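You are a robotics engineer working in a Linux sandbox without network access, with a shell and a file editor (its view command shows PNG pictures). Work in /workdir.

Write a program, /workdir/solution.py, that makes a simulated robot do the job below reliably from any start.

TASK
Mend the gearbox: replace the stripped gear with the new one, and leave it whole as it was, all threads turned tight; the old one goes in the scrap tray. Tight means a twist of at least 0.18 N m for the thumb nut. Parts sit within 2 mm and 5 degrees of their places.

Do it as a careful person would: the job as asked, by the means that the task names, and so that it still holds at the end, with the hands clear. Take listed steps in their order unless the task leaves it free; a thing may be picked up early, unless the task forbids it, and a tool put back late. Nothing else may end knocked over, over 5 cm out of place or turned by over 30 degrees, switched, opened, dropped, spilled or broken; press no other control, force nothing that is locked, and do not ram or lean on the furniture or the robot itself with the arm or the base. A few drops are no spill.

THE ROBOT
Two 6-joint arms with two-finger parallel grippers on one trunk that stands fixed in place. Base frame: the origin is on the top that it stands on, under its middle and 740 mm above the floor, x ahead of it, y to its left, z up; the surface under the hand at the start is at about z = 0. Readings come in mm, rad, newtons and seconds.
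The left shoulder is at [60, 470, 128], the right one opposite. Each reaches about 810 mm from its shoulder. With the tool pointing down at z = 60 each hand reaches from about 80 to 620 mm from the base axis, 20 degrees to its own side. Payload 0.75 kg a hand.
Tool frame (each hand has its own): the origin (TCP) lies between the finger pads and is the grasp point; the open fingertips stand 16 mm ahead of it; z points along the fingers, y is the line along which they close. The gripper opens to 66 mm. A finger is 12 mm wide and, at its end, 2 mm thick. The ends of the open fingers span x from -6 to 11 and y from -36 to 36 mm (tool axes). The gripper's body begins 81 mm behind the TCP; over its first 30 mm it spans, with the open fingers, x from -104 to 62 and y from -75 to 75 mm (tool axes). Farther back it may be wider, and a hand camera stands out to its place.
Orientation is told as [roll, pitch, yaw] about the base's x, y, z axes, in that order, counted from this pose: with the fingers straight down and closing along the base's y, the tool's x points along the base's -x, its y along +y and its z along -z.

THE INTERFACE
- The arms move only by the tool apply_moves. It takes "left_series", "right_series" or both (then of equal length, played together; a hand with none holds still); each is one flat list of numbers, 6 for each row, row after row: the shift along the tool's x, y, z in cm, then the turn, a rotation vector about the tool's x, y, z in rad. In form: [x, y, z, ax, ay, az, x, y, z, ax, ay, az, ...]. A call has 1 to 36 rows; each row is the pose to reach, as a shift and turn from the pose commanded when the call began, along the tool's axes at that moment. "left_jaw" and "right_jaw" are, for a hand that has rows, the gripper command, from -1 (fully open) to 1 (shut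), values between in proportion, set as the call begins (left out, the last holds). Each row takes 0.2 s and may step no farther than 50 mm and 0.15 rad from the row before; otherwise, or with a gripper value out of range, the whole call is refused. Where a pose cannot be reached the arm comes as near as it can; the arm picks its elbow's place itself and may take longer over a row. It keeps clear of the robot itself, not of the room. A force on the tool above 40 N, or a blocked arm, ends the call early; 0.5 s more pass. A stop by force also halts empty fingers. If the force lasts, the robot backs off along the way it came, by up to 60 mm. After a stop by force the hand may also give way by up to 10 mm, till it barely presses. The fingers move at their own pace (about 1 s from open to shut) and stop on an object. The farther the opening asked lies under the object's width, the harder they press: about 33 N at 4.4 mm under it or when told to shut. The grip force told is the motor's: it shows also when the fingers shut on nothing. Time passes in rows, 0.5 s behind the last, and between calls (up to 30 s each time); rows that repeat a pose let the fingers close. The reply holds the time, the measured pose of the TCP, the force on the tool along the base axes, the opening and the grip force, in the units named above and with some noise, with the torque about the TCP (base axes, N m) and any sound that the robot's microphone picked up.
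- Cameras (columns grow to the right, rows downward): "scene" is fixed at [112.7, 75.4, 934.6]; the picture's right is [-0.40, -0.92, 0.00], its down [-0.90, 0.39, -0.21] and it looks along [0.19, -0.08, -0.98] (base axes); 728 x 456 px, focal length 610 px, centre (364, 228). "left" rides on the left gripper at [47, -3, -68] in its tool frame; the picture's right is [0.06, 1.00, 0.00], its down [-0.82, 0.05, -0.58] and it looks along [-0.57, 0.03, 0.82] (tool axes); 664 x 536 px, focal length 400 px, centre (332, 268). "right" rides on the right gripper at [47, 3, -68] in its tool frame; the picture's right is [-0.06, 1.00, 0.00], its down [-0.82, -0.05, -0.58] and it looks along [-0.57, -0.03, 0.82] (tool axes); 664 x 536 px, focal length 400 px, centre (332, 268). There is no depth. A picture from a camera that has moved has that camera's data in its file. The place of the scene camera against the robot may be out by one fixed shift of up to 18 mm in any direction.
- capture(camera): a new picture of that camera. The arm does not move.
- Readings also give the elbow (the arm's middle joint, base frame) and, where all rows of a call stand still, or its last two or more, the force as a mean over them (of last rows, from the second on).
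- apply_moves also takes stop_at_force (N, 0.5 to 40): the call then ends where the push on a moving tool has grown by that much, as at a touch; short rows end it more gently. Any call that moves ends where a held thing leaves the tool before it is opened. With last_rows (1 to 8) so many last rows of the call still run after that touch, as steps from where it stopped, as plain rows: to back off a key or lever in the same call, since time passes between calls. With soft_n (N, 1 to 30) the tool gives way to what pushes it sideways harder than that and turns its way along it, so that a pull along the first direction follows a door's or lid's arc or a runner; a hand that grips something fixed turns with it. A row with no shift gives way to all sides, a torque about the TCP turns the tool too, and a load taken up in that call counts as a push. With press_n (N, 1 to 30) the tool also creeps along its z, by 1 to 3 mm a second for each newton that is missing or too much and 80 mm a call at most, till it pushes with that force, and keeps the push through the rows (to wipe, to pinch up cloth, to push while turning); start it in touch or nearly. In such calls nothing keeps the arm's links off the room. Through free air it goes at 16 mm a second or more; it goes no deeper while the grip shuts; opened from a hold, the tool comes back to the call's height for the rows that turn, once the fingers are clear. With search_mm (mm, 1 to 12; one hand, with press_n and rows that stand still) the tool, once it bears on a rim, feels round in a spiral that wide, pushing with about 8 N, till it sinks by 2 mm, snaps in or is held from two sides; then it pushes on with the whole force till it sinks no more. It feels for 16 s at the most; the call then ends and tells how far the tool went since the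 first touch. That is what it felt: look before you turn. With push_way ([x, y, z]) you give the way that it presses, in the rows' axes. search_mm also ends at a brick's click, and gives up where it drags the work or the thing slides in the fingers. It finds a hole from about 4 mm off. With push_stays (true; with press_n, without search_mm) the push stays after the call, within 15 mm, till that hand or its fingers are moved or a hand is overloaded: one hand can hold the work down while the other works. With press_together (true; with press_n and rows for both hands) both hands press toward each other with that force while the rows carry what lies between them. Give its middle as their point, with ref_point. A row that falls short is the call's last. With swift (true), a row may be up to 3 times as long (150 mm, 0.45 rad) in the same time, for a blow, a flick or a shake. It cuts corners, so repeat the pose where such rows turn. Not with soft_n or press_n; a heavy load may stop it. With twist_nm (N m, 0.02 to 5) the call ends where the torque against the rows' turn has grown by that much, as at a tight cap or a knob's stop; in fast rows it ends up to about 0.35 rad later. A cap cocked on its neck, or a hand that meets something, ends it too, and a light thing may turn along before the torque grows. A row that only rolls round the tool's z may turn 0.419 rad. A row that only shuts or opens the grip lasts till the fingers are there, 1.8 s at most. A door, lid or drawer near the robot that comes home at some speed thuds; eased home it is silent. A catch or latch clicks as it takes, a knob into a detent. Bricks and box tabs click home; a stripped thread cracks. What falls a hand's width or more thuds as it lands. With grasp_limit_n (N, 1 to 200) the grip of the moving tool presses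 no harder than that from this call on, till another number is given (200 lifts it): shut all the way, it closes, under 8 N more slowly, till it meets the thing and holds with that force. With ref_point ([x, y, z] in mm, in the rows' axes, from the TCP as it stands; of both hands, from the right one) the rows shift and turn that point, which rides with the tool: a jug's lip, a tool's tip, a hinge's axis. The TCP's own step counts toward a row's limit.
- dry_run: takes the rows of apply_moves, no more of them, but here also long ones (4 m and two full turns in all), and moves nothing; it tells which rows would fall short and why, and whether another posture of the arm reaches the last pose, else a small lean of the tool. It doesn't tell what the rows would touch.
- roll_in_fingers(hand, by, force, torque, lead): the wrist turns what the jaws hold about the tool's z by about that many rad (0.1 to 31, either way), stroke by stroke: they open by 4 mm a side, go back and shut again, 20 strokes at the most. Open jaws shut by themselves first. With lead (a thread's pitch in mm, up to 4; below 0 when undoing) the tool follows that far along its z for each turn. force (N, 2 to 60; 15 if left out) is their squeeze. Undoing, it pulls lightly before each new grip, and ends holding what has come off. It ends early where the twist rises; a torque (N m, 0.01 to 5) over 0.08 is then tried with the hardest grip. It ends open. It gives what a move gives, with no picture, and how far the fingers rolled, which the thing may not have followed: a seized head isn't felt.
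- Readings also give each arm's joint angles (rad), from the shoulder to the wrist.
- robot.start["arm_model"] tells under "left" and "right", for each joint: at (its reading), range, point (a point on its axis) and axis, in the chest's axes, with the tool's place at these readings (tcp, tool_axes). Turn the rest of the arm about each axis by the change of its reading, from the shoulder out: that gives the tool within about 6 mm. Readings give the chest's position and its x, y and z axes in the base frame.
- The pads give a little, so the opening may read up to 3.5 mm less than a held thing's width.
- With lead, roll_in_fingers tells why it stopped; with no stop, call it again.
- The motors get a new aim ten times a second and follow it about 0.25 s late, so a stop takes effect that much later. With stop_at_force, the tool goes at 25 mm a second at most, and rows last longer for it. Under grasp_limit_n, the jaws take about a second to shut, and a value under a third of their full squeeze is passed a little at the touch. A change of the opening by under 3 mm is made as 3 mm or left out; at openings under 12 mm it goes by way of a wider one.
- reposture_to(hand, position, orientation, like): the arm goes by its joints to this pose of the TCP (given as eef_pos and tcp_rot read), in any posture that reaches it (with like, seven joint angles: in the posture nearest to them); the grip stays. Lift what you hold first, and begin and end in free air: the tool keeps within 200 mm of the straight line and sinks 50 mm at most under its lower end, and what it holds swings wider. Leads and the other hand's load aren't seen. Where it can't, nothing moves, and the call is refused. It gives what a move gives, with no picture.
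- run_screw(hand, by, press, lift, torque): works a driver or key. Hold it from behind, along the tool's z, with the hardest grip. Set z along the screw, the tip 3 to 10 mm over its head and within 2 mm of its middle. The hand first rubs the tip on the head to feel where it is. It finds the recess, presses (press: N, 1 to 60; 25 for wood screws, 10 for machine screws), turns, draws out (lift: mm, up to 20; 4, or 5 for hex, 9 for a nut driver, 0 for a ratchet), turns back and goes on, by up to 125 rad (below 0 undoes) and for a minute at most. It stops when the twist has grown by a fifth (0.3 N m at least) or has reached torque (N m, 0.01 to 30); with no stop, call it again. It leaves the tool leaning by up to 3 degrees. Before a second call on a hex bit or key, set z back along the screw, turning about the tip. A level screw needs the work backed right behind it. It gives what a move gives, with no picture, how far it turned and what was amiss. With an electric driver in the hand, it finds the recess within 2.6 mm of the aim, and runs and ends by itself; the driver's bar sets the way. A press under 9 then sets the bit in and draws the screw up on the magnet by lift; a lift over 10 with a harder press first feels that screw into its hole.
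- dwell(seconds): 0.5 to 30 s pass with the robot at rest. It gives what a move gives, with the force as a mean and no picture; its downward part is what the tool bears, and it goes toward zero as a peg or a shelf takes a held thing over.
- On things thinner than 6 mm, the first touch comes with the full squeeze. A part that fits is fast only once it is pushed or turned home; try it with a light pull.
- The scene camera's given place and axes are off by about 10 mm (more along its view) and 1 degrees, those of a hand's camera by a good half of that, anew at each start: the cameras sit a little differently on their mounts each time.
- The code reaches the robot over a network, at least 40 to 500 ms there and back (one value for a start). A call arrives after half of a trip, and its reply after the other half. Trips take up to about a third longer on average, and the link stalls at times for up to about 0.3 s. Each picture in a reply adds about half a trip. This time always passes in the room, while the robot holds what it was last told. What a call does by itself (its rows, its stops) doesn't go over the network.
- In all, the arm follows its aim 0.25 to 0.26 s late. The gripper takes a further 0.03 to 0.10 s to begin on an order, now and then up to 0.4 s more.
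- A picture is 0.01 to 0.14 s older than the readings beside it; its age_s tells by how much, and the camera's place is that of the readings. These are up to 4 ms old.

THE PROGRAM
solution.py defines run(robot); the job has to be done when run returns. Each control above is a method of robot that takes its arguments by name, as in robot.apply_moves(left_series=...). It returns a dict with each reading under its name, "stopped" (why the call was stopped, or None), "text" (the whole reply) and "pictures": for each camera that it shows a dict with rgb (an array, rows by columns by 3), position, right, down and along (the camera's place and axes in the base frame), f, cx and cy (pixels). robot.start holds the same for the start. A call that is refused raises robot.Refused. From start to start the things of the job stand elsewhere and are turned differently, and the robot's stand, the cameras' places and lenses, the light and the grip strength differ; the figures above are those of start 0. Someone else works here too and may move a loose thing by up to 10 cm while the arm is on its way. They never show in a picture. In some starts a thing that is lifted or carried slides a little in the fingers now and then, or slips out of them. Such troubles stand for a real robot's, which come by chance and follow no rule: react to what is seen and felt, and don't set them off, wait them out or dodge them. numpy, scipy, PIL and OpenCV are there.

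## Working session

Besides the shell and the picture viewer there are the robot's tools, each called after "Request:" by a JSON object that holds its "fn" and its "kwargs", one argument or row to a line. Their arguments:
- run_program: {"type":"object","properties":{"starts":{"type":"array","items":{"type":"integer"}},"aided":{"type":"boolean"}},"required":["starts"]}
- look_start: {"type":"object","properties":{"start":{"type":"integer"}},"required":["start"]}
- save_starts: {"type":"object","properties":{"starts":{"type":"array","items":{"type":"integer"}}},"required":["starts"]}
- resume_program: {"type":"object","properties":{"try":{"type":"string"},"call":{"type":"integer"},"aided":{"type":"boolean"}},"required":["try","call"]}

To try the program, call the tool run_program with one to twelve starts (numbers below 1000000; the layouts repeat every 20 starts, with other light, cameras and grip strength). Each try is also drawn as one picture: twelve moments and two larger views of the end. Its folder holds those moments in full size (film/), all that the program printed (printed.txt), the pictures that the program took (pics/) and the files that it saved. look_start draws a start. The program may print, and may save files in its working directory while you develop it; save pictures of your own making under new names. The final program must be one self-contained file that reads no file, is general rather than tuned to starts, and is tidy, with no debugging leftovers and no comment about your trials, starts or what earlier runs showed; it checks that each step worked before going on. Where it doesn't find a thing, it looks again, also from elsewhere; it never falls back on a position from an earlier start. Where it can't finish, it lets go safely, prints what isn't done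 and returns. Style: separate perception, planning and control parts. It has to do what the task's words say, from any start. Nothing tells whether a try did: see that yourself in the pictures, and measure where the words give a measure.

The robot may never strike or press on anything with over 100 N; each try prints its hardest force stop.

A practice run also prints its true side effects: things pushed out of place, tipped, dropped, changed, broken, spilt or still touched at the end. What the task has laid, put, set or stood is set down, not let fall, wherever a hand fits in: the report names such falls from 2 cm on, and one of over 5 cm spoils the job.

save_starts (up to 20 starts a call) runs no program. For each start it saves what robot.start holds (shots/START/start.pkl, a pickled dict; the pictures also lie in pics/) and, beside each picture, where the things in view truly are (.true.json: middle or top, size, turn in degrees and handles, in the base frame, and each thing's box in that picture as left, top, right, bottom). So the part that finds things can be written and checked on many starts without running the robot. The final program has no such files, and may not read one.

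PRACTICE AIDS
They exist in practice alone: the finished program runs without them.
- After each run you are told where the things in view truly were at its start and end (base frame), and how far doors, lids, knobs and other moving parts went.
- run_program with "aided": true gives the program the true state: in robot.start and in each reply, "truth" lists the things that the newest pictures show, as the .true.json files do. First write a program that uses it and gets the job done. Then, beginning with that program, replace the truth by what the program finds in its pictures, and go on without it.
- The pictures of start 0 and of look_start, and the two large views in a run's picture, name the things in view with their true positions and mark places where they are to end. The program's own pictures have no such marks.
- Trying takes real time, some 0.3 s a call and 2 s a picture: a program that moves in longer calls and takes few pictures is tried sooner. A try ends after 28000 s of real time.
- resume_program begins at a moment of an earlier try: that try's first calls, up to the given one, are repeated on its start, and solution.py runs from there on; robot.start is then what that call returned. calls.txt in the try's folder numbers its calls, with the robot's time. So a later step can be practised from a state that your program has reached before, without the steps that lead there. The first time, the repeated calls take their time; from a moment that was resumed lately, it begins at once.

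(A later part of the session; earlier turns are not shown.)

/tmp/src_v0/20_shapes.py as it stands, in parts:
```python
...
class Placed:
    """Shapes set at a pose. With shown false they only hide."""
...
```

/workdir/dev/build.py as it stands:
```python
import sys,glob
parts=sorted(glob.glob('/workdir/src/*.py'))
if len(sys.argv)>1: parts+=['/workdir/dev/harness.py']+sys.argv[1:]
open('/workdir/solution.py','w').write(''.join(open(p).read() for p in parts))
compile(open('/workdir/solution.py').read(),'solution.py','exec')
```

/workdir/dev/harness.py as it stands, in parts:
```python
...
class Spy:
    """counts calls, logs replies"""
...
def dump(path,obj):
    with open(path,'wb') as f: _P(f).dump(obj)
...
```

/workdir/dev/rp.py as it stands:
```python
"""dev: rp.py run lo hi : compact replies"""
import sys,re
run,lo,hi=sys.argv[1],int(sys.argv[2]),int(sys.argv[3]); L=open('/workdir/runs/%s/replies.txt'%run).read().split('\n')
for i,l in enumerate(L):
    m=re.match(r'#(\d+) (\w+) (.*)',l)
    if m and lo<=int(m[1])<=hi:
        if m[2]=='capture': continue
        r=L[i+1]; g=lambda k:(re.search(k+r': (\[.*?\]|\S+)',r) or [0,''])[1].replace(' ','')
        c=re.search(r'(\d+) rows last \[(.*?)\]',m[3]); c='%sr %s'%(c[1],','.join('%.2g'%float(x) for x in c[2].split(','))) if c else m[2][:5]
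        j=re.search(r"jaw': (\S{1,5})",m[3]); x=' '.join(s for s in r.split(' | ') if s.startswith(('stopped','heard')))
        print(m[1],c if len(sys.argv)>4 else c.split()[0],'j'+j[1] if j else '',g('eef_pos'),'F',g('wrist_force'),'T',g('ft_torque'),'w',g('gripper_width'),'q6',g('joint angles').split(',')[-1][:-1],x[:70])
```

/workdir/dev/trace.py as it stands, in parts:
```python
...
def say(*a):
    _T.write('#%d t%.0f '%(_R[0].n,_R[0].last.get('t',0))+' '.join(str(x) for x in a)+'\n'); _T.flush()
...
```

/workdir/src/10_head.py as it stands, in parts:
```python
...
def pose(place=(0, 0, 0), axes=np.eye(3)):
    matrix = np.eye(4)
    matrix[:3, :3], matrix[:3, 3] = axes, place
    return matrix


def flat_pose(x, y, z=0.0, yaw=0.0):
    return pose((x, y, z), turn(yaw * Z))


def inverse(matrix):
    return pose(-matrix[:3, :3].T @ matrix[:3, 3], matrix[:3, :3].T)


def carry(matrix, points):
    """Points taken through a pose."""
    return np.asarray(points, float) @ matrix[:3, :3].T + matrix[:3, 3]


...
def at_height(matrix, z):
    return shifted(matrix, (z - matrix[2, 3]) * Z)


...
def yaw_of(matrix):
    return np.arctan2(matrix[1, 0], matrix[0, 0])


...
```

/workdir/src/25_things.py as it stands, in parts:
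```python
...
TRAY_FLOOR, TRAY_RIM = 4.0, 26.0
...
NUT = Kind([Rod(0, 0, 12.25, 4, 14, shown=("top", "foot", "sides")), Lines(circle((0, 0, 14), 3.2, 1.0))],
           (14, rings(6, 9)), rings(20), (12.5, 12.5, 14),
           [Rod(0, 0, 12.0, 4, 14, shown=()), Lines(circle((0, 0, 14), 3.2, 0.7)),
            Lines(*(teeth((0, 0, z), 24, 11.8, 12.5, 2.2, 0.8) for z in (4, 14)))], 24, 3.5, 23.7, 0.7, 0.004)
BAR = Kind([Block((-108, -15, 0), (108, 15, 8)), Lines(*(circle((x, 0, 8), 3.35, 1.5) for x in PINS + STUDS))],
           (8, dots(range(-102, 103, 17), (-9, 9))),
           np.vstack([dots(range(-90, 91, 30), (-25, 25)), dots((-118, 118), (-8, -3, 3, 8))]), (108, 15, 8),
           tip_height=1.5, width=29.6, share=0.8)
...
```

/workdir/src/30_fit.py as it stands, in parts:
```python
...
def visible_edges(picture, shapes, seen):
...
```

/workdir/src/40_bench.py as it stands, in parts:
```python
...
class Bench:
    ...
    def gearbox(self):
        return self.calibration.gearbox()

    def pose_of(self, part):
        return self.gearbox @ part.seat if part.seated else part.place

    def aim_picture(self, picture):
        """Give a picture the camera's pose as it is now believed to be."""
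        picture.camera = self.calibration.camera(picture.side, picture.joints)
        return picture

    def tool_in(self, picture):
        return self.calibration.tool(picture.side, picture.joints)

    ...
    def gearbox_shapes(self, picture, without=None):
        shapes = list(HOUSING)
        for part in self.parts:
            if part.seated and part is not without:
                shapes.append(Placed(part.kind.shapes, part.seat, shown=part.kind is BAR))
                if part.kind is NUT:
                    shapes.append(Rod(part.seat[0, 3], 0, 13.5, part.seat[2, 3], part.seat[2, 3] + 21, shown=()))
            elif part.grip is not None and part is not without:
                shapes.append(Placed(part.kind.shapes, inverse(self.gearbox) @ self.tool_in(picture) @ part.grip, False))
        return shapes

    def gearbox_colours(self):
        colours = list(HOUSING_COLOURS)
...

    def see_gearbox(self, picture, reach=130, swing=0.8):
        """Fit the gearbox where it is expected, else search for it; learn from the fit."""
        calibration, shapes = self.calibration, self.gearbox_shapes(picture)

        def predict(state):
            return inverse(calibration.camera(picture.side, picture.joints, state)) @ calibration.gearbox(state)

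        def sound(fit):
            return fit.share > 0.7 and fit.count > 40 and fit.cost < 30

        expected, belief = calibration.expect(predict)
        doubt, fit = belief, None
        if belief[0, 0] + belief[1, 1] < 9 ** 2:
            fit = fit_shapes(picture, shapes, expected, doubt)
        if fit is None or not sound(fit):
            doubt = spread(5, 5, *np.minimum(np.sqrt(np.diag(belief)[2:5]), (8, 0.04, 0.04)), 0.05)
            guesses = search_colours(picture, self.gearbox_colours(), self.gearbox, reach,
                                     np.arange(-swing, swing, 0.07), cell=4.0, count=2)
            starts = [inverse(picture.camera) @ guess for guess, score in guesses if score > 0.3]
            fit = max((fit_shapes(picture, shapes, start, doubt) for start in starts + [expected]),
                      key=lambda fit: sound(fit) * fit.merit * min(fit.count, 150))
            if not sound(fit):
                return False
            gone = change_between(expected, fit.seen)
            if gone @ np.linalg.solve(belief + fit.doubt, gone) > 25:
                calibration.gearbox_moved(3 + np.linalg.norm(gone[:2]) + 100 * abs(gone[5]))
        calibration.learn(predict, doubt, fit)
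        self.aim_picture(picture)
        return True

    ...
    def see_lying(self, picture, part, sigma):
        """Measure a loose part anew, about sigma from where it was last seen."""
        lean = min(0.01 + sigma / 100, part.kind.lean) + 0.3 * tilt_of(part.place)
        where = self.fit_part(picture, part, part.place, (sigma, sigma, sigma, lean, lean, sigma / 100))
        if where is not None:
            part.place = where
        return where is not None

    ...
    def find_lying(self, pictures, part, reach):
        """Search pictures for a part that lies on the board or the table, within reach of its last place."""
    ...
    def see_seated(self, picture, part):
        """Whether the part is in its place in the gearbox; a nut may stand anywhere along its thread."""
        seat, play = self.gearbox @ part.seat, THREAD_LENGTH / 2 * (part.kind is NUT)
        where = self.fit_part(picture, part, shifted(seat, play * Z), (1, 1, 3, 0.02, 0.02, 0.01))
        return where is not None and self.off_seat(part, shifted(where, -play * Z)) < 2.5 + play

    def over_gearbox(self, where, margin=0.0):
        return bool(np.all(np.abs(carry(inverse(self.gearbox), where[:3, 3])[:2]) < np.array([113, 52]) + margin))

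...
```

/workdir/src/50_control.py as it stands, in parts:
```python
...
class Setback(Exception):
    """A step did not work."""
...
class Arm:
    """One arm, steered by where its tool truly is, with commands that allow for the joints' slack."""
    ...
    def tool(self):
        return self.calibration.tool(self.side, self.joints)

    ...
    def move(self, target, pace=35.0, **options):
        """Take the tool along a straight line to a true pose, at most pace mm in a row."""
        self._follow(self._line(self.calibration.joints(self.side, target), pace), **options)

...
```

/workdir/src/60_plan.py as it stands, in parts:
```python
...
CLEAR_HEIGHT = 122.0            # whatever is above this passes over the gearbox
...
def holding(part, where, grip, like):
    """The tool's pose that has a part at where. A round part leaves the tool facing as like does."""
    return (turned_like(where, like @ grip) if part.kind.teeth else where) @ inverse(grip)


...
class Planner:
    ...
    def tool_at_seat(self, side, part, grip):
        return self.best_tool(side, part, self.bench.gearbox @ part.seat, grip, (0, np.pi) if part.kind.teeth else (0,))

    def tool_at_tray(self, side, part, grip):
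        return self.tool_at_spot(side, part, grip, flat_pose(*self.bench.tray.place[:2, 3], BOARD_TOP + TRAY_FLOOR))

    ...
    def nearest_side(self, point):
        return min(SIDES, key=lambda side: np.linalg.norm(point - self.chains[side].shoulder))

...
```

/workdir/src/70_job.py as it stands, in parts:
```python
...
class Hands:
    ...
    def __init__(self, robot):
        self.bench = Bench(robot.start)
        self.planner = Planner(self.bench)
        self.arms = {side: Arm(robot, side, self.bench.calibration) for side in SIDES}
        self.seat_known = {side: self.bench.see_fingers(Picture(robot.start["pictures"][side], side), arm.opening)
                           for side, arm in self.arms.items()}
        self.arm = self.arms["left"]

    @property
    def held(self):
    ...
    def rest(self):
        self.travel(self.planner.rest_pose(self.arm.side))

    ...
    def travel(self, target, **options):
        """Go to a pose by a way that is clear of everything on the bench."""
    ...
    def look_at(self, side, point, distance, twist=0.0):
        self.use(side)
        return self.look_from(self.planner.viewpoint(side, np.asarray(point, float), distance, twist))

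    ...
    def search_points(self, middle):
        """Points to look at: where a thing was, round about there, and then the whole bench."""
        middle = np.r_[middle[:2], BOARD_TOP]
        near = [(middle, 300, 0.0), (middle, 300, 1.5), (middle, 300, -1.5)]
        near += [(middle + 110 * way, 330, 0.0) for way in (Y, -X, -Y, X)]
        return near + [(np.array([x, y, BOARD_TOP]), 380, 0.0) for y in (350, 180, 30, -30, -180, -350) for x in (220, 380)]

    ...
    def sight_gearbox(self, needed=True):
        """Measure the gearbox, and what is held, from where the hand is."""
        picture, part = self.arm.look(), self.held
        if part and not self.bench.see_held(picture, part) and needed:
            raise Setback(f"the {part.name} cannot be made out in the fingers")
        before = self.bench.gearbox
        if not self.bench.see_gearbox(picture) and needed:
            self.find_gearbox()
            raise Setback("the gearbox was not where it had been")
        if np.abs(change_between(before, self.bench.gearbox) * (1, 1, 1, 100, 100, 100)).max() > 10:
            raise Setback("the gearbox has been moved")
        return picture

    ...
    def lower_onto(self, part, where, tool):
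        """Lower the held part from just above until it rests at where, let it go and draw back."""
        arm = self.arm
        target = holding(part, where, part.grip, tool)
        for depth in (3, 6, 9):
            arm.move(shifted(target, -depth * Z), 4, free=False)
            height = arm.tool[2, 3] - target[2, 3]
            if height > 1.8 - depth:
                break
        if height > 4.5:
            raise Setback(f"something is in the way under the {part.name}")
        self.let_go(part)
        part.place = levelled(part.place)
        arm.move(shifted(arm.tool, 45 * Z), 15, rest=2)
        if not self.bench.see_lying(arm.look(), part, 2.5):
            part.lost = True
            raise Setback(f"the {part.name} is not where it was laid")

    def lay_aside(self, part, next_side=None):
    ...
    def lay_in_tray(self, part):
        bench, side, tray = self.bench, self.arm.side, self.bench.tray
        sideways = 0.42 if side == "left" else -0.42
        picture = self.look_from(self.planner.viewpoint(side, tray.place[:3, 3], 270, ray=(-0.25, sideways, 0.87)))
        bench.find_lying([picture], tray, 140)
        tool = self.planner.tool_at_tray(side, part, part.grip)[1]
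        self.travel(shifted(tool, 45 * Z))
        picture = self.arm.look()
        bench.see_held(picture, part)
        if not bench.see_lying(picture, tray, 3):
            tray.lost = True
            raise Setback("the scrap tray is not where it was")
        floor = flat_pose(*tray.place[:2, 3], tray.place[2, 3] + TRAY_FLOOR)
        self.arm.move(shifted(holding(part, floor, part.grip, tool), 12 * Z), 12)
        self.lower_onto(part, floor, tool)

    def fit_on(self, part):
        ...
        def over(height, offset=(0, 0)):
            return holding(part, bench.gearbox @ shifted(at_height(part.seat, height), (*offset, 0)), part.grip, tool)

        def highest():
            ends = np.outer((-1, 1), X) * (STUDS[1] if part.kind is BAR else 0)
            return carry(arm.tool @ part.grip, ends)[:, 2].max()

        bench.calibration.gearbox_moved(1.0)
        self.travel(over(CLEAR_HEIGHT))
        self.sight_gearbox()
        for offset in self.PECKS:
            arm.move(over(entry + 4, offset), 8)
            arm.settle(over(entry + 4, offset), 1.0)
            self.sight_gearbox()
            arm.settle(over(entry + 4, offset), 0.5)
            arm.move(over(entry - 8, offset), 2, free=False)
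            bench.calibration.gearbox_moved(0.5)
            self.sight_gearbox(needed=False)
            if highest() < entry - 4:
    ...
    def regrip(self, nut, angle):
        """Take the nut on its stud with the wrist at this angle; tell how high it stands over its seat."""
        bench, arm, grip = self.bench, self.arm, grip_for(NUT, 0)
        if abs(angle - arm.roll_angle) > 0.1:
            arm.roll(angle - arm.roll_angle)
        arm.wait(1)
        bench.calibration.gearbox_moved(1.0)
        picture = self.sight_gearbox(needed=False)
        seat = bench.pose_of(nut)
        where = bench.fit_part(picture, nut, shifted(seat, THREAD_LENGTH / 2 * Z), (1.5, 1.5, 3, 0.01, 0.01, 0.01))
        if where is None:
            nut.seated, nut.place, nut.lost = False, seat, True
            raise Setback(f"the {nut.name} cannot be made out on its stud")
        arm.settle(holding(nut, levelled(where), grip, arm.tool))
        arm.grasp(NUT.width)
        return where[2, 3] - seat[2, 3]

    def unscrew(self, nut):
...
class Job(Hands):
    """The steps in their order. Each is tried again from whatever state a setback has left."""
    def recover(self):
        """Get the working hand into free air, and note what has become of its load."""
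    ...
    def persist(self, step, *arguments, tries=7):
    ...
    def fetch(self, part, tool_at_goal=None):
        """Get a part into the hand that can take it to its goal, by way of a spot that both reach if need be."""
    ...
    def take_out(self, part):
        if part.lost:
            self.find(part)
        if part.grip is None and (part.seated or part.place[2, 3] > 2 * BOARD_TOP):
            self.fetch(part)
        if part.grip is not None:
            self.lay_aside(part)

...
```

```bash
cd /workdir; cp -r src /tmp/src_030; mkdir -p dev/old; cp -r src dev/old/src_030; python3 - <<'E'
import re
def sub(f,a,b,n=1):
    s=open('src/'+f).read(); assert s.count(a)>=1,(f,a); assert n!=1 or s.count(a)==1,(f,a,s.count(a)); open('src/'+f,'w').write(s.replace(a,b))
# --- gearbox visibility
sub('40_bench.py','''        def sound(fit):
            return fit.share > 0.7 and fit.count > 40 and fit.cost < 30
''','''        def sound(fit, count=40):
            return fit.share > 0.7 and fit.count > count and fit.cost < 30
''')
sub('40_bench.py','''        if fit is None or not sound(fit):
''','''        if fit is None or not sound(fit, 20):
''')
sub('40_bench.py','''    def see_gearbox(self, picture, reach=130, swing=0.8):''','''    def gearbox_in_view(self, picture):
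        """Whether enough of the gearbox's outline is in a picture to tell where it is."""
        points, _ = visible_edges(picture, self.gearbox_shapes(picture), inverse(picture.camera) @ self.gearbox)
        return len(points) > 55

    def see_gearbox(self, picture, reach=130, swing=0.8):''')
sub('40_bench.py','''                shapes.append(Placed(part.kind.shapes, inverse(self.gearbox) @ self.tool_in(picture) @ part.grip, False))
''','''                shapes.append(Placed(part.kind.shapes, inverse(self.gearbox) @ self.tool_in(picture) @ part.grip, False))
            elif part.place is not None and part is not without and not part.lost and self.over_gearbox(part.place, 20):
                shapes.append(Placed(part.kind.shapes, inverse(self.gearbox) @ part.place, False))
''')
sub('70_job.py','''        if not self.bench.see_gearbox(picture) and needed:
''','''        if not self.bench.see_gearbox(picture) and needed and self.bench.gearbox_in_view(picture):
''')
sub('70_job.py','''        self.travel(over(CLEAR_HEIGHT))
        self.sight_gearbox()
        for offset''','''        for aside in (0, 55, -55):
            self.travel(over(CLEAR_HEIGHT, (0, aside)))
            if bench.gearbox_in_view(self.sight_gearbox()):
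                break
        if aside:
            self.travel(over(CLEAR_HEIGHT))
        for offset''')
# --- tray floor
sub('70_job.py','for depth in (3, 6, 9):','for depth in (3, 6, 9, 12, 15):')
sub('70_job.py','tray.place[2, 3] + TRAY_FLOOR)','BOARD_TOP + TRAY_FLOOR)')
# --- nut heights
sub('70_job.py','''        return where[2, 3] - seat[2, 3]
''','''        return where[2, 3] - self.nut_seats.setdefault(nut, np.clip(where[2, 3], seat[2, 3] - 2, seat[2, 3] + 2))
''')
sub('70_job.py','''        self.arm = self.arms["left"]
''','''        self.arm = self.arms["left"]
        self.nut_seats = {}     # the height at which each nut was seen while it was still tight
''')
E
grep -n "seat_known" src/*.py; python3 dev/rp.py 030_start105 335 339 1
```

```text
src/70_job.py:16:        self.seat_known = {side: self.bench.see_fingers(Picture(robot.start["pictures"][side], side), arm.opening)
src/70_job.py:56:        if not self.seat_known[picture.side] and not self.held:
src/70_job.py:57:            self.seat_known[picture.side] = self.bench.see_fingers(picture.uncovered(), self.arm.opening)
335 6r 0.4,0.042,6.6,0.0015,0.011,0.0042  [305.6,-203.5,83.6] F [0.8,-0.4,1.7] T [-0.07,0.02,-0.06] w 16.0 q6 0.049 
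337 6r -0.14,-0.00048,3.8,0.0045,0.00048,0.0094  [305.2,-201.5,46.1] F [1.2,0.0,2.2] T [0.0,0.08,0.02] w 16.0 q6 0.066 
338 7r -0.039,-0.36,1.5,-0.0026,0.0027,0.0013  [305.2,-201.5,38.3] F [-4.0,-4.1,19.5] T [-0.18,0.18,0.05] w 16.0 q6 0.054 
339 20r 0.051,0.74,-13,-0.009,-0.035,-0.019  [303.4,-201.8,144.8] F [0.3,-0.4,-3.7] T [0.02,-0.07,-0.03] w 16.0 q6 0.054 
```

```bash
cd /workdir; cat > dev/drops.py <<'E'

# ---------------------------------------------------------------- dev: let go of the load at a random row, then photograph where it went
import random
_D=dict(at=None)
_send0=Arm._send
def _send2(a,rows,opening=None,**k):
    job=_JOB[0]; moving=np.abs(np.array(rows)[:,:3]).max()>3
    if _D['at'] is not None and a.load and job.held and moving and opening is None:
        if _D['at']<len(rows):
            n=_D['at']; _D['at']=None; w=a.load; part=job.held
            _send0(a,rows[:n+1],**k); a.load=None
            _send0(a,[np.zeros(6)]*2,opening=w+7); _send0(a,[np.zeros(6)]*3,opening=0); a.load=w
            say('DROP',part.name,'from',(inverse(job.bench.gearbox)@a.tool@part.grip)[:3,3].round(0))
            raise Setback('the part slipped out of the fingers')
        _D['at']-=len(rows)
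    return _send0(a,rows,opening,**k)
Arm._send=_send2
TN={'left nut':'thumb nut','right nut':'thumb nut','bar':'bridge bar'}
def true_part(robot,part):
    T=[t for t in robot.truth if t['name']==TN.get(part.name,part.name)]
    if part.kind is NUT:
        job=_JOB[0]; other=[n for n in job.bench.nuts if n is not part][0]; o=job.bench.pose_of(other)
        if o is not None and not other.lost: T=[t for t in T if np.linalg.norm(np.array(t['centre'][:2])-o[:2,3])>18 or abs(t['centre'][2]-o[2,3]-7)>12]
    return min(T,key=lambda t:np.linalg.norm(np.array(t['centre'][:2])-part.place[:2,3])) if T else None
E
cat > dev/x20.py <<'E'

def run(robot):
    t0=time.time(); robot=_R[0]=Spy(robot); job=_JOB[0]=Job(robot); b=job.bench
    rnd=random.Random(int(abs(robot.start['left_eef_pos'][0]*1000+robot.start['right_eef_pos'][1]*77)))
    cases=[]
    def study(part):
        drop=part.place.copy(); ns=[]; t=None; pics=[]
        for tw in (0,1.5,-1.5):
            pt=np.r_[drop[:2,3],30]; pics.append(job.look_at(job.planner.nearest_side(pt),pt,260,tw)); ns.append(robot.n); t=t or true_part(robot,part)
        if t is None:
            for pt,d,tw in job.search_points(drop[:3,3])[3:]:
                pics.append(job.look_at(job.planner.nearest_side(pt),pt,d,tw)); ns.append(robot.n); t=true_part(robot,part)
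                if t: break
        if t and t['centre'][2]>-20:
            pt=np.array(t['centre'])
            for tw in (0.7,-0.9): pics.append(job.look_at(job.planner.nearest_side(pt),pt,150,tw)); ns.append(robot.n)
        rel=lambda p: carry(inverse(b.gearbox),p).round(0)
        cases.append(dict(part=part.name,drop=drop,pics=ns,truth=t)); dump('cases.pkl',cases)
        say('CASE',part.name,rel(drop[:3,3]),'->',t and (rel(t['centre']),t.get('tilt'),t['size']),ns)
        if t is None or t.get('tilt',0)>20: return False
        if b.over_gearbox(pose(t['centre'])):
            if b.see_seated(b.aim_picture(pics[-1]),part): part.seated,part.place,part.lost=True,None,False; return True
            part.place=flat_pose(*t['centre'][:2],t['centre'][2]-part.kind.size[2]/2,yaw_of(drop))
            part.lost=not b.see_lying(pics[-1],part,5); return not part.lost
        part.place=flat_pose(*t['centre'][:2],10,yaw_of(drop))
        return b.find_lying(pics[-2:],part,30)
    try:
        job.persist(job.survey); dump('bench.pkl',job)
        for part in (*b.nuts,b.bar,b.red,b.blue,b.old,b.new):
            for rep in range(4):
                if time.time()-t0>2100: break
                try:
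                    _D['at']=rnd.randrange(3,40) if rep==0 and part is not b.new else rnd.randrange(5,55)
                    if part.seated: job.take_out(part)
                    else:
                        job.fetch(part); cost,tool=job.planner.tool_at_seat(job.arm.side,part,part.grip)
                        if cost<100:
                            over=lambda h: holding(part,b.gearbox@at_height(part.seat,h),part.grip,tool)
                            job.travel(over(CLEAR_HEIGHT)); job.arm.move(over(109 if part.kind in (BAR,NUT) else 100),8)
                        job.lay_aside(part)
                except Setback as e:
                    job.recover(); _D['at']=None
                    if 'slipped' not in str(e):
                        say('OTHER',e)
                        if part.lost or part.grip is not None: break
                    elif not study(part): break
            _D['at']=None
            if part.grip is not None: job.persist(job.lay_aside,part)
            if part.seated and not part.lost:
                try: job.persist(job.take_out,part,tries=2)
                except Setback: pass
        job.rest()
    except Exception: print(traceback.format_exc()[-500:])
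    print(len(cases),'cases; real %.0f s'%(time.time()-t0))
E
echo "RESUME=None; LAST_STEP=99" > /tmp/opts.py; python3 dev/build.py /tmp/opts.py dev/trace.py dev/drops.py dev/x20.py
```

```text
(no output)
```

Request:
{"fn": "run_program", "kwargs": {
  "starts": [113,114,117,120,121,124,126,128,129,135],
  "aided": true
}}

```text
start 113: the program ran to its end; ended at 1535 s after 709 calls; force stops 0; side effects: gb first is still touched; gb stripped was dropped, not set down; picture: runs/031_start113/film.png
truly, at the start (base frame, mm): gearbox housing middle [303.0, 25.0, 58.0], turned -91.0 degrees; new gear middle [284.0, 361.0, 20.0], turned 14.0 degrees; blue gear middle [286.0, 35.0, 65.0], turned -91.0 degrees; red gear middle [286.0, -4.0, 73.0], turned -91.0 degrees; bridge bar middle [286.0, 35.0, 89.0], turned -91.0 degrees; thumb nut middle [287.0, 129.0, 100.0], turned -91.0 degrees; thumb nut middle [285.0, -59.0, 100.0], turned -91.0 degrees; stripped gear middle [287.0, 74.0, 57.0], turned -91.0 degrees; scrap top [331.0, -174.0, 14.0], turned -87.0 degrees; scrap tray middle [331.0, -174.0, 23.0], turned -87.0 degrees; repair board middle [316.0, 94.0, 9.0], turned -87.0 degrees; gearbox leaflet middle [606.0, 87.0, 133.0], turned -93.0 degrees; duster middle [374.0, -421.0, 16.0], its own corners [[296.0, -471.0, 1.0], [269.0, -395.0, 10.0], [463.0, -411.0, 1.0], [377.0, -510.0, 4.0]], 30% lying open; transistor box middle [705.0, -68.0, 444.0], turned -88.0 degrees
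truly, at the end (base frame, mm): gearbox housing middle [303.0, 25.0, 58.0], turned -91.0 degrees; new gear middle [129.0, 79.0, 17.0], turned -22.0 degrees; blue gear middle [352.0, 215.0, 20.0], turned -48.0 degrees; red gear middle [144.0, -82.0, 10.0], turned -48.0 degrees; bridge bar middle [286.0, 250.0, 14.0], turned -147.0 degrees; thumb nut middle [308.0, 161.0, 17.0], turned -37.0 degrees; stripped gear middle [166.0, 49.0, 13.0], turned -88.0 degrees; scrap top [331.0, -174.0, 14.0], turned -87.0 degrees; repair board middle [316.0, 94.0, 9.0], turned -87.0 degrees; duster middle [374.0, -421.0, 16.0], its own corners [[296.0, -471.0, 1.0], [269.0, -395.0, 10.0], [463.0, -411.0, 1.0], [377.0, -510.0, 4.0]], 30% lying open; scrap tray middle [331.0, -174.0, 23.0], turned -87.0 degrees
 path[first:first + 36]], **options)
               for first in range(0, len(path), 36))
  File "solution.py", line 1044, in <genexpr>
    return all(self._send([change_between(self.aim, aim) for aim in path[first:first + 36]], **options)
               ~~~~~~~~~~^^^^^^^^^^^^^^^^^^^^^^^^^^^^^^^^^^^^^^^^^^^^^^^^^^^^^^^^^^^^^^^^^^^^^^^^^^^^^^
  File "solution.py", line 1901, in _send2
    raise Setback('the part slipped out of the fingers')
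<run_path>.Setback: the part slipped out of the fingers

17 cases; real 1834 s

start 114: the program ran to its end; ended at 563 s after 281 calls; force stops 0; side effects: gb nut is still touched; picture: runs/031_start114/film.png
truly, at the start (base frame, mm): gearbox housing middle [334.0, 0.0, 58.0], turned -77.0 degrees; new gear middle [348.0, 266.0, 20.0], turned 136.0 degrees; blue gear middle [316.0, 6.0, 65.0], turned -77.0 degrees; red gear middle [325.0, -32.0, 73.0], turned -77.0 degrees; bridge bar middle [316.0, 6.0, 89.0], turned -77.0 degrees; thumb nut middle [295.0, 98.0, 100.0], turned -77.0 degrees; thumb nut middle [337.0, -86.0, 100.0], turned -77.0 degrees; stripped gear middle [307.0, 44.0, 57.0], turned -77.0 degrees; scrap top [373.0, -234.0, 14.0], turned -89.0 degrees; scrap tray middle [373.0, -234.0, 23.0], turned -89.0 degrees; repair board middle [368.0, 34.0, 9.0], turned -89.0 degrees; gearbox leaflet middle [643.0, 41.0, 133.0], turned -85.0 degrees; duster middle [424.0, -521.0, 16.0], its own corners [[346.0, -571.0, 1.0], [319.0, -495.0, 10.0], [513.0, -511.0, 1.0], [427.0, -610.0, 4.0]], 30% lying open; orange club t-shirt middle [400.0, 513.0, 39.0], its own corners (two of the hem, then the upper outer ends) [[405.0, 594.0, 6.0], [423.0, 518.0, 5.0], [302.0, 497.0, 5.0], [473.0, 574.0, 7.0]], the middle of its top edge [348.0, 421.0, 6.0], 17% lying open
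truly, at the end (base frame, mm): gearbox housing middle [334.0, 0.0, 58.0], turned -77.0 degrees; new gear middle [348.0, 267.0, 20.0], turned 136.0 degrees; blue gear middle [316.0, 6.0, 65.0], turned -77.0 degrees; red gear middle [325.0, -32.0, 73.0], turned -77.0 degrees; bridge bar middle [316.0, 6.0, 89.0], turned -77.0 degrees; thumb nut middle [574.0, 268.0, 7.0], turned -64.0 degrees; thumb nut middle [275.0, -177.0, 125.0], turned 3.0 degrees; stripped gear middle [307.0, 44.0, 57.0], turned -77.0 degrees; scrap tray middle [373.0, -234.0, 23.0], turned -89.0 degrees; repair board middle [368.0, 34.0, 9.0], turned -89.0 degrees; orange club t-shirt middle [400.0, 513.0, 39.0], its own corners (two of the hem, then the upper outer ends) [[405.0, 594.0, 6.0], [423.0, 518.0, 5.0], [302.0, 497.0, 5.0], [473.0, 574.0, 7.0]], the middle of its top edge [348.0, 421.0, 6.0], 17% lying open; laundry tub middle [390.0, 522.0, 45.0], turned 180.0 degrees; duster middle [424.0, -521.0, 16.0], its own corners [[346.0, -571.0, 1.0], [319.0, -495.0, 10.0], [513.0, -511.0, 1.0], [427.0, -610.0, 4.0]], 30% lying open; gearbox leaflet middle [643.0, 41.0, 133.0], turned -85.0 degrees
n _send2
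    raise Setback('the part slipped out of the fingers')
<run_path>.Setback: the part slipped out of the fingers

During handling of the above exception, another exception occurred:

Traceback (most recent call last):
  File "solution.py", line 1957, in run
    elif not study(part): break
             ~~~~~^^^^^^
  File "solution.py", line 1918, in study
    drop=part.place.copy(); ns=[]; t=None; pics=[]
         ^^^^^^^^^^^^^^^
AttributeError: 'NoneType' object has no attribute 'copy'

2 cases; real 820 s

start 117: the program ran to its end; ended at 972 s after 479 calls; force stops 0; side effects: gb third is still touched; picture: runs/031_start117/film.png
truly, at the start (base frame, mm): gearbox housing middle [351.0, 30.0, 58.0], turned -108.0 degrees; new gear middle [225.0, 221.0, 20.0], turned 151.0 degrees; blue gear middle [338.0, 45.0, 65.0], turned -108.0 degrees; red gear middle [326.0, 8.0, 73.0], turned -108.0 degrees; bridge bar middle [338.0, 45.0, 89.0], turned -108.0 degrees; thumb nut middle [367.0, 134.0, 100.0], turned -108.0 degrees; thumb nut middle [309.0, -44.0, 100.0], turned -108.0 degrees; stripped gear middle [350.0, 82.0, 57.0], turned -108.0 degrees; scrap top [377.0, -195.0, 14.0], turned -87.0 degrees; repair board middle [361.0, 73.0, 9.0], turned -87.0 degrees; scrap tray middle [377.0, -195.0, 23.0], turned -87.0 degrees; gearbox leaflet middle [651.0, 5.0, 133.0], turned -85.0 degrees; duster middle [424.0, -471.0, 16.0], its own corners [[346.0, -521.0, 1.0], [319.0, -445.0, 10.0], [513.0, -461.0, 1.0], [427.0, -560.0, 4.0]], 30% lying open
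truly, at the end (base frame, mm): gearbox housing middle [351.0, 30.0, 58.0], turned -108.0 degrees; new gear middle [225.0, 221.0, 20.0], turned 151.0 degrees; blue gear middle [338.0, 45.0, 65.0], turned -107.0 degrees; red gear middle [279.0, -173.0, 129.0], turned -137.0 degrees; bridge bar middle [328.0, 134.0, 50.0], turned -131.0 degrees; thumb nut middle [239.0, 181.0, 17.0], turned 133.0 degrees; thumb nut middle [290.0, -101.0, 17.0], turned 142.0 degrees; stripped gear middle [351.0, 82.0, 57.0], turned -108.0 degrees; scrap top [377.0, -195.0, 14.0], turned -87.0 degrees; scrap tray middle [377.0, -195.0, 23.0], turned -87.0 degrees; repair board middle [361.0, 73.0, 9.0], turned -87.0 degrees; orange club t-shirt middle [400.0, 563.0, 39.0], its own corners (two of the hem, then the upper outer ends) [[405.0, 644.0, 6.0], [423.0, 568.0, 5.0], [302.0, 547.0, 5.0], [473.0, 624.0, 7.0]], the middle of its top edge [348.0, 471.0, 6.0], 17% lying open; laundry tub middle [390.0, 572.0, 45.0], turned 180.0 degrees; duster middle [424.0, -471.0, 16.0], its own corners [[346.0, -521.0, 1.0], [319.0, -445.0, 10.0], [513.0, -461.0, 1.0], [427.0, -560.0, 4.0]], 30% lying open; gearbox leaflet middle [651.0, 5.0, 133.0], turned -85.0 degrees
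n _send2
    raise Setback('the part slipped out of the fingers')
<run_path>.Setback: the part slipped out of the fingers

During handling of the above exception, another exception occurred:

Traceback (most recent call last):
  File "solution.py", line 1957, in run
    elif not study(part): break
             ~~~~~^^^^^^
  File "solution.py", line 1918, in study
    drop=part.place.copy(); ns=[]; t=None; pics=[]
         ^^^^^^^^^^^^^^^
AttributeError: 'NoneType' object has no attribute 'copy'

9 cases; real 1230 s

start 120: the program ran to its end; ended at 854 s after 375 calls; force stops 0; side effects: none; picture: runs/031_start120/film.png
truly, at the start (base frame, mm): gearbox housing middle [326.0, 35.0, 58.0], turned -100.0 degrees; new gear middle [167.0, 261.0, 16.0], turned -119.0 degrees; blue gear middle [312.0, 48.0, 65.0], turned -100.0 degrees; red gear middle [305.0, 10.0, 73.0], turned -100.0 degrees; bridge bar middle [312.0, 48.0, 89.0], turned -100.0 degrees; thumb nut middle [328.0, 141.0, 100.0], turned -100.0 degrees; thumb nut middle [296.0, -45.0, 100.0], turned -100.0 degrees; stripped gear middle [318.0, 87.0, 57.0], turned -100.0 degrees; scrap top [324.0, -167.0, 14.0], turned -90.0 degrees; scrap tray middle [324.0, -167.0, 23.0], turned -90.0 degrees; repair board middle [325.0, 101.0, 9.0], turned -90.0 degrees; gearbox leaflet middle [581.0, 71.0, 133.0], turned -89.0 degrees; duster middle [375.0, -421.0, 16.0], its own corners [[297.0, -471.0, 1.0], [269.0, -394.0, 10.0], [463.0, -411.0, 1.0], [377.0, -510.0, 4.0]], 30% lying open
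truly, at the end (base frame, mm): gearbox housing middle [326.0, 34.0, 58.0], turned -100.0 degrees; new gear middle [167.0, 261.0, 16.0], turned -119.0 degrees; blue gear middle [311.0, 47.0, 65.0], turned -100.0 degrees; red gear middle [305.0, 9.0, 73.0], turned -100.0 degrees; bridge bar middle [312.0, 47.0, 89.0], turned -100.0 degrees; thumb nut middle [337.0, 179.0, 17.0], turned 126.0 degrees; thumb nut middle [296.0, -46.0, 106.0], turned -66.0 degrees; stripped gear middle [318.0, 86.0, 57.0], turned -100.0 degrees; scrap top [324.0, -167.0, 14.0], turned -90.0 degrees; scrap tray middle [324.0, -167.0, 23.0], turned -90.0 degrees; repair board middle [325.0, 100.0, 9.0], turned -90.0 degrees; gearbox leaflet middle [581.0, 71.0, 133.0], turned -89.0 degrees; laundry tub middle [340.0, 622.0, 45.0], turned -180.0 degrees; duster middle [375.0, -421.0, 16.0], its own corners [[297.0, -471.0, 1.0], [269.0, -394.0, 10.0], [463.0, -411.0, 1.0], [377.0, -510.0, 4.0]], 30% lying open
in _send
    raise Setback("the part slipped out of the fingers")
<run_path>.Setback: the part slipped out of the fingers

During handling of the above exception, another exception occurred:

Traceback (most recent call last):
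  File "solution.py", line 1957, in run
    elif not study(part): break
             ~~~~~^^^^^^
  File "solution.py", line 1918, in study
    drop=part.place.copy(); ns=[]; t=None; pics=[]
         ^^^^^^^^^^^^^^^
AttributeError: 'NoneType' object has no attribute 'copy'

5 cases; real 1055 s

start 121: the program ran to its end; ended at 1467 s after 734 calls; force stops 0; side effects: gb nut on the floor; picture: runs/031_start121/film.png
truly, at the start (base frame, mm): gearbox housing middle [319.0, 55.0, 58.0], turned -81.0 degrees; new gear middle [339.0, 263.0, 20.0], turned -61.0 degrees; blue gear middle [301.0, 62.0, 65.0], turned -81.0 degrees; red gear middle [307.0, 24.0, 73.0], turned -81.0 degrees; bridge bar middle [301.0, 62.0, 89.0], turned -81.0 degrees; thumb nut middle [285.0, 155.0, 100.0], turned -81.0 degrees; thumb nut middle [316.0, -30.0, 100.0], turned -81.0 degrees; stripped gear middle [294.0, 101.0, 57.0], turned -81.0 degrees; scrap top [368.0, -200.0, 14.0], turned -88.0 degrees; scrap tray middle [368.0, -200.0, 23.0], turned -88.0 degrees; repair board middle [360.0, 68.0, 9.0], turned -88.0 degrees; gearbox leaflet middle [647.0, 22.0, 133.0], turned -83.0 degrees; duster middle [424.0, -471.0, 16.0], its own corners [[346.0, -521.0, 1.0], [319.0, -445.0, 10.0], [513.0, -461.0, 1.0], [427.0, -560.0, 4.0]], 30% lying open
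truly, at the end (base frame, mm): gearbox housing middle [318.0, 55.0, 58.0], turned -81.0 degrees; new gear middle [263.0, 130.0, 59.0], turned 151.0 degrees; blue gear middle [260.0, 296.0, 20.0], turned -18.0 degrees; red gear middle [330.0, 13.0, 76.0], turned -94.0 degrees; bridge bar middle [352.0, 369.0, 17.0], turned -149.0 degrees; thumb nut middle [279.0, 190.0, 17.0], turned 13.0 degrees; stripped gear middle [294.0, 101.0, 57.0], turned -94.0 degrees; scrap top [368.0, -200.0, 14.0], turned -88.0 degrees; duster middle [424.0, -471.0, 16.0], its own corners [[346.0, -521.0, 1.0], [319.0, -445.0, 10.0], [513.0, -461.0, 1.0], [427.0, -560.0, 4.0]], 30% lying open; orange club t-shirt middle [400.0, 563.0, 39.0], its own corners (two of the hem, then the upper outer ends) [[405.0, 644.0, 6.0], [423.0, 568.0, 5.0], [302.0, 547.0, 5.0], [473.0, 624.0, 7.0]], the middle of its top edge [348.0, 471.0, 6.0], 17% lying open; scrap tray middle [368.0, -200.0, 23.0], turned -88.0 degrees; laundry tub middle [390.0, 572.0, 45.0], turned 180.0 degrees; repair board middle [360.0, 68.0, 9.0], turned -88.0 degrees
19 cases; real 1797 s

start 124: the program ran to its end; ended at 288 s after 145 calls; force stops 0; side effects: none; picture: runs/031_start124/film.png
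truly, at the start (base frame, mm): gearbox housing middle [381.0, -17.0, 58.0], turned -102.0 degrees; new gear middle [353.0, 188.0, 24.0], turned 133.0 degrees; blue gear middle [367.0, -4.0, 65.0], turned -102.0 degrees; red gear middle [359.0, -42.0, 73.0], turned -102.0 degrees; bridge bar middle [367.0, -4.0, 89.0], turned -102.0 degrees; thumb nut middle [386.0, 88.0, 100.0], turned -102.0 degrees; thumb nut middle [348.0, -96.0, 100.0], turned -102.0 degrees; stripped gear middle [375.0, 34.0, 57.0], turned -102.0 degrees; scrap top [385.0, -257.0, 14.0], turned -89.0 degrees; repair board middle [380.0, 11.0, 9.0], turned -89.0 degrees; scrap tray middle [385.0, -257.0, 23.0], turned -89.0 degrees; gearbox leaflet middle [656.0, 24.0, 133.0], turned -90.0 degrees; duster middle [424.0, -521.0, 16.0], its own corners [[346.0, -571.0, 1.0], [319.0, -495.0, 10.0], [513.0, -511.0, 1.0], [427.0, -610.0, 4.0]], 30% lying open
truly, at the end (base frame, mm): gearbox housing middle [381.0, -17.0, 58.0], turned -102.0 degrees; new gear middle [353.0, 188.0, 24.0], turned 133.0 degrees; blue gear middle [367.0, -4.0, 65.0], turned -102.0 degrees; red gear middle [359.0, -42.0, 73.0], turned -102.0 degrees; bridge bar middle [367.0, -4.0, 89.0], turned -102.0 degrees; thumb nut middle [387.0, 88.0, 106.0], turned 31.0 degrees; thumb nut middle [348.0, -96.0, 100.0], turned -102.0 degrees; stripped gear middle [375.0, 34.0, 57.0], turned -102.0 degrees; scrap top [385.0, -257.0, 14.0], turned -89.0 degrees; repair board middle [380.0, 11.0, 9.0], turned -89.0 degrees; gearbox leaflet middle [656.0, 24.0, 133.0], turned -90.0 degrees; scrap tray middle [385.0, -257.0, 23.0], turned -89.0 degrees; duster middle [424.0, -521.0, 16.0], its own corners [[346.0, -571.0, 1.0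], [319.0, -495.0, 10.0], [513.0, -511.0, 1.0], [427.0, -610.0, 4.0]], 30% lying open
in _send
    raise Setback("the part slipped out of the fingers")
<run_path>.Setback: the part slipped out of the fingers

During handling of the above exception, another exception occurred:

Traceback (most recent call last):
  File "solution.py", line 1957, in run
    elif not study(part): break
             ~~~~~^^^^^^
  File "solution.py", line 1918, in study
    drop=part.place.copy(); ns=[]; t=None; pics=[]
         ^^^^^^^^^^^^^^^
AttributeError: 'NoneType' object has no attribute 'copy'

1 cases; real 506 s

start 126: the program ran to its end; ended at 979 s after 452 calls; force stops 0; side effects: gb third is still touched; picture: runs/031_start126/film.png
truly, at the start (base frame, mm): gearbox housing middle [349.0, 84.0, 58.0], turned -86.0 degrees; new gear middle [285.0, 346.0, 20.0], turned 165.0 degrees; blue gear middle [331.0, 94.0, 65.0], turned -86.0 degrees; red gear middle [334.0, 55.0, 73.0], turned -86.0 degrees; bridge bar middle [332.0, 93.0, 89.0], turned -86.0 degrees; thumb nut middle [326.0, 187.0, 100.0], turned -86.0 degrees; thumb nut middle [337.0, 0.0, 100.0], turned -86.0 degrees; stripped gear middle [329.0, 132.0, 57.0], turned -86.0 degrees; scrap top [312.0, -187.0, 14.0], turned -91.0 degrees; scrap tray middle [312.0, -187.0, 23.0], turned -91.0 degrees; repair board middle [319.0, 81.0, 9.0], turned -91.0 degrees; gearbox leaflet middle [594.0, 133.0, 133.0], turned -94.0 degrees; duster middle [375.0, -421.0, 16.0], its own corners [[297.0, -471.0, 1.0], [269.0, -394.0, 10.0], [463.0, -411.0, 1.0], [377.0, -510.0, 4.0]], 30% lying open; orange club t-shirt middle [350.0, 613.0, 39.0], its own corners (two of the hem, then the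 upper outer ends) [[354.0, 694.0, 6.0], [373.0, 618.0, 5.0], [251.0, 597.0, 5.0], [423.0, 674.0, 7.0]], the middle of its top edge [297.0, 521.0, 6.0], 17% lying open; laundry tub middle [340.0, 622.0, 45.0], turned -180.0 degrees
truly, at the end (base frame, mm): gearbox housing middle [349.0, 85.0, 58.0], turned -86.0 degrees; new gear middle [285.0, 346.0, 20.0], turned 165.0 degrees; blue gear middle [331.0, 94.0, 65.0], turned -86.0 degrees; red gear middle [357.0, 291.0, 132.0], turned -38.0 degrees; bridge bar middle [142.0, 241.0, 4.0], turned -86.0 degrees; thumb nut middle [304.0, 275.0, 23.0], turned 23.0 degrees; thumb nut middle [245.0, -44.0, 17.0], turned -63.0 degrees; stripped gear middle [329.0, 132.0, 57.0], turned -86.0 degrees; scrap top [312.0, -187.0, 14.0], turned -91.0 degrees; repair board middle [318.0, 81.0, 9.0], turned -91.0 degrees; gearbox leaflet middle [594.0, 133.0, 133.0], turned -94.0 degrees; duster middle [375.0, -421.0, 16.0], its own corners [[297.0, -471.0, 1.0], [269.0, -394.0, 10.0], [463.0, -411.0, 1.0], [377.0, -510.0, 4.0]], 30% lying open; scrap tray middle [312.0, -187.0, 23.0], turned -91.0 degrees; orange club t-shirt middle [350.0, 613.0, 39.0], its own corners (two of the hem, then the upper outer ends) [[354.0, 694.0, 6.0], [373.0, 618.0, 5.0], [251.0, 597.0, 5.0], [423.0, 674.0, 7.0]], the middle of its top edge [297.0, 521.0, 6.0], 17% lying open; laundry tub middle [340.0, 622.0, 45.0], turned -180.0 degrees
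n _send2
    raise Setback('the part slipped out of the fingers')
<run_path>.Setback: the part slipped out of the fingers

During handling of the above exception, another exception occurred:

Traceback (most recent call last):
  File "solution.py", line 1957, in run
    elif not study(part): break
             ~~~~~^^^^^^
  File "solution.py", line 1918, in study
    drop=part.place.copy(); ns=[]; t=None; pics=[]
         ^^^^^^^^^^^^^^^
AttributeError: 'NoneType' object has no attribute 'copy'

8 cases; real 1228 s

start 128: the program ran to its end; ended at 911 s after 469 calls; force stops 0; side effects: gb third is still touched; picture: runs/031_start128/film.png
truly, at the start (base frame, mm): gearbox housing middle [403.0, 30.0, 58.0], turned -83.0 degrees; new gear middle [326.0, 272.0, 24.0], turned -166.0 degrees; blue gear middle [385.0, 38.0, 65.0], turned -83.0 degrees; red gear middle [390.0, 0.0, 73.0], turned -83.0 degrees; bridge bar middle [385.0, 38.0, 89.0], turned -83.0 degrees; thumb nut middle [374.0, 132.0, 100.0], turned -83.0 degrees; thumb nut middle [397.0, -55.0, 100.0], turned -83.0 degrees; stripped gear middle [381.0, 77.0, 57.0], turned -83.0 degrees; scrap top [374.0, -221.0, 14.0], turned -91.0 degrees; scrap tray middle [374.0, -221.0, 23.0], turned -91.0 degrees; repair board middle [379.0, 47.0, 9.0], turned -91.0 degrees; gearbox leaflet middle [640.0, 49.0, 133.0], turned -89.0 degrees; duster middle [425.0, -471.0, 16.0], its own corners [[347.0, -521.0, 1.0], [319.0, -444.0, 10.0], [513.0, -461.0, 1.0], [427.0, -560.0, 4.0]], 30% lying open
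truly, at the end (base frame, mm): gearbox housing middle [404.0, 30.0, 57.0], turned -83.0 degrees; new gear middle [326.0, 271.0, 24.0], turned -166.0 degrees; blue gear middle [386.0, 38.0, 65.0], turned -82.0 degrees; red gear middle [403.0, 241.0, 133.0], turned -27.0 degrees; bridge bar middle [296.0, 74.0, 14.0], turned -88.0 degrees; thumb nut middle [253.0, 166.0, 23.0], turned 23.0 degrees; thumb nut middle [288.0, -73.0, 17.0], turned -75.0 degrees; stripped gear middle [381.0, 77.0, 57.0], turned -83.0 degrees; scrap top [375.0, -221.0, 14.0], turned -91.0 degrees; repair board middle [380.0, 47.0, 9.0], turned -91.0 degrees; gearbox leaflet middle [640.0, 49.0, 133.0], turned -89.0 degrees; duster middle [425.0, -471.0, 16.0], its own corners [[347.0, -521.0, 1.0], [319.0, -444.0, 10.0], [513.0, -461.0, 1.0], [427.0, -560.0, 4.0]], 30% lying open; scrap tray middle [375.0, -221.0, 23.0], turned -91.0 degrees; orange club t-shirt middle [400.0, 563.0, 39.0], its own corners (two of the hem, then the upper outer ends) [[404.0, 644.0, 6.0], [423.0, 568.0, 5.0], [301.0, 547.0, 5.0], [473.0, 624.0, 7.0]], the middle of its top edge [347.0, 471.0, 6.0], 17% lying open; laundry tub middle [390.0, 572.0, 45.0], turned -180.0 degrees
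n _send2
    raise Setback('the part slipped out of the fingers')
<run_path>.Setback: the part slipped out of the fingers

During handling of the above exception, another exception occurred:

Traceback (most recent call last):
  File "solution.py", line 1957, in run
    elif not study(part): break
             ~~~~~^^^^^^
  File "solution.py", line 1918, in study
    drop=part.place.copy(); ns=[]; t=None; pics=[]
         ^^^^^^^^^^^^^^^
AttributeError: 'NoneType' object has no attribute 'copy'

7 cases; real 1223 s

start 129: the program ran to its end; ended at 320 s after 167 calls; force stops 0; side effects: none; picture: runs/031_start129/film.png
truly, at the start (base frame, mm): gearbox housing middle [324.0, -116.0, 58.0], turned -115.0 degrees; new gear middle [286.0, 163.0, 20.0], turned 17.0 degrees; blue gear middle [313.0, -100.0, 65.0], turned -115.0 degrees; red gear middle [297.0, -136.0, 73.0], turned -115.0 degrees; bridge bar middle [313.0, -100.0, 89.0], turned -115.0 degrees; thumb nut middle [352.0, -15.0, 100.0], turned -115.0 degrees; thumb nut middle [273.0, -186.0, 100.0], turned -115.0 degrees; stripped gear middle [329.0, -65.0, 57.0], turned -115.0 degrees; scrap top [329.0, -344.0, 14.0], turned -89.0 degrees; repair board middle [325.0, -76.0, 9.0], turned -89.0 degrees; scrap tray middle [329.0, -344.0, 23.0], turned -89.0 degrees; duster middle [374.0, -571.0, 16.0], its own corners [[296.0, -621.0, 1.0], [269.0, -545.0, 10.0], [463.0, -561.0, 1.0], [377.0, -660.0, 4.0]], 30% lying open; gearbox leaflet middle [599.0, -29.0, 133.0], turned -94.0 degrees
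truly, at the end (base frame, mm): gearbox housing middle [324.0, -116.0, 58.0], turned -115.0 degrees; new gear middle [286.0, 163.0, 20.0], turned 17.0 degrees; blue gear middle [313.0, -100.0, 65.0], turned -115.0 degrees; red gear middle [297.0, -136.0, 73.0], turned -115.0 degrees; bridge bar middle [313.0, -100.0, 89.0], turned -115.0 degrees; thumb nut middle [353.0, -15.0, 106.0], turned -3.0 degrees; thumb nut middle [273.0, -186.0, 100.0], turned -115.0 degrees; stripped gear middle [329.0, -65.0, 57.0], turned -115.0 degrees; repair board middle [325.0, -76.0, 9.0], turned -89.0 degrees; gearbox leaflet middle [599.0, -29.0, 133.0], turned -94.0 degrees; orange club t-shirt middle [350.0, 463.0, 39.0], its own corners (two of the hem, then the upper outer ends) [[355.0, 544.0, 6.0], [373.0, 468.0, 5.0], [252.0, 447.0, 5.0], [423.0, 524.0, 7.0]], the middle of its top edge [298.0, 371.0, 6.0], 17% lying open; laundry tub middle [340.0, 472.0, 45.0], turned 180.0 degrees; scrap tray middle [329.0, -344.0, 23.0], turned -89.0 degrees
in _send
    raise Setback("the part slipped out of the fingers")
<run_path>.Setback: the part slipped out of the fingers

During handling of the above exception, another exception occurred:

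Traceback (most recent call last):
  File "solution.py", line 1957, in run
    elif not study(part): break
             ~~~~~^^^^^^
  File "solution.py", line 1918, in study
    drop=part.place.copy(); ns=[]; t=None; pics=[]
         ^^^^^^^^^^^^^^^
AttributeError: 'NoneType' object has no attribute 'copy'

1 cases; real 535 s

start 135: the program ran to its end; ended at 458 s after 199 calls; force stops 0; side effects: none; picture: runs/031_start135/film.png
truly, at the start (base frame, mm): gearbox housing middle [395.0, -9.0, 58.0], turned -117.0 degrees; new gear middle [336.0, 261.0, 20.0], turned 65.0 degrees; blue gear middle [385.0, 8.0, 65.0], turned -117.0 degrees; red gear middle [367.0, -27.0, 73.0], turned -117.0 degrees; bridge bar middle [385.0, 8.0, 89.0], turned -117.0 degrees; thumb nut middle [427.0, 92.0, 100.0], turned -117.0 degrees; thumb nut middle [342.0, -76.0, 100.0], turned -117.0 degrees; stripped gear middle [402.0, 43.0, 57.0], turned -117.0 degrees; scrap top [369.0, -223.0, 14.0], turned -89.0 degrees; scrap tray middle [369.0, -223.0, 23.0], turned -89.0 degrees; repair board middle [365.0, 45.0, 9.0], turned -89.0 degrees; gearbox leaflet middle [655.0, 61.0, 133.0], turned -87.0 degrees; duster middle [425.0, -471.0, 16.0], its own corners [[347.0, -521.0, 1.0], [319.0, -444.0, 10.0], [513.0, -461.0, 1.0], [427.0, -560.0, 4.0]], 30% lying open
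truly, at the end (base frame, mm): gearbox housing middle [394.0, -8.0, 58.0], turned -116.0 degrees; new gear middle [336.0, 261.0, 20.0], turned 65.0 degrees; blue gear middle [384.0, 9.0, 65.0], turned -116.0 degrees; red gear middle [367.0, -26.0, 73.0], turned -116.0 degrees; bridge bar middle [384.0, 9.0, 89.0], turned -116.0 degrees; thumb nut middle [424.0, 93.0, 106.0], turned 128.0 degrees; thumb nut middle [343.0, -76.0, 100.0], turned -116.0 degrees; stripped gear middle [401.0, 44.0, 57.0], turned -116.0 degrees; scrap top [369.0, -223.0, 14.0], turned -89.0 degrees; repair board middle [365.0, 45.0, 9.0], turned -89.0 degrees; gearbox leaflet middle [655.0, 61.0, 133.0], turned -87.0 degrees; scrap tray middle [369.0, -223.0, 23.0], turned -89.0 degrees; duster middle [425.0, -471.0, 16.0], its own corners [[347.0, -521.0, 1.0], [319.0, -444.0, 10.0], [513.0, -461.0, 1.0], [427.0, -560.0, 4.0]], 30% lying open
in _send
    raise Setback("the part slipped out of the fingers")
<run_path>.Setback: the part slipped out of the fingers

During handling of the above exception, another exception occurred:

Traceback (most recent call last):
  File "solution.py", line 1957, in run
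    elif not study(part): break
             ~~~~~^^^^^^
  File "solution.py", line 1918, in study
    drop=part.place.copy(); ns=[]; t=None; pics=[]
         ^^^^^^^^^^^^^^^
AttributeError: 'NoneType' object has no attribute 'copy'

2 cases; real 658 s
```

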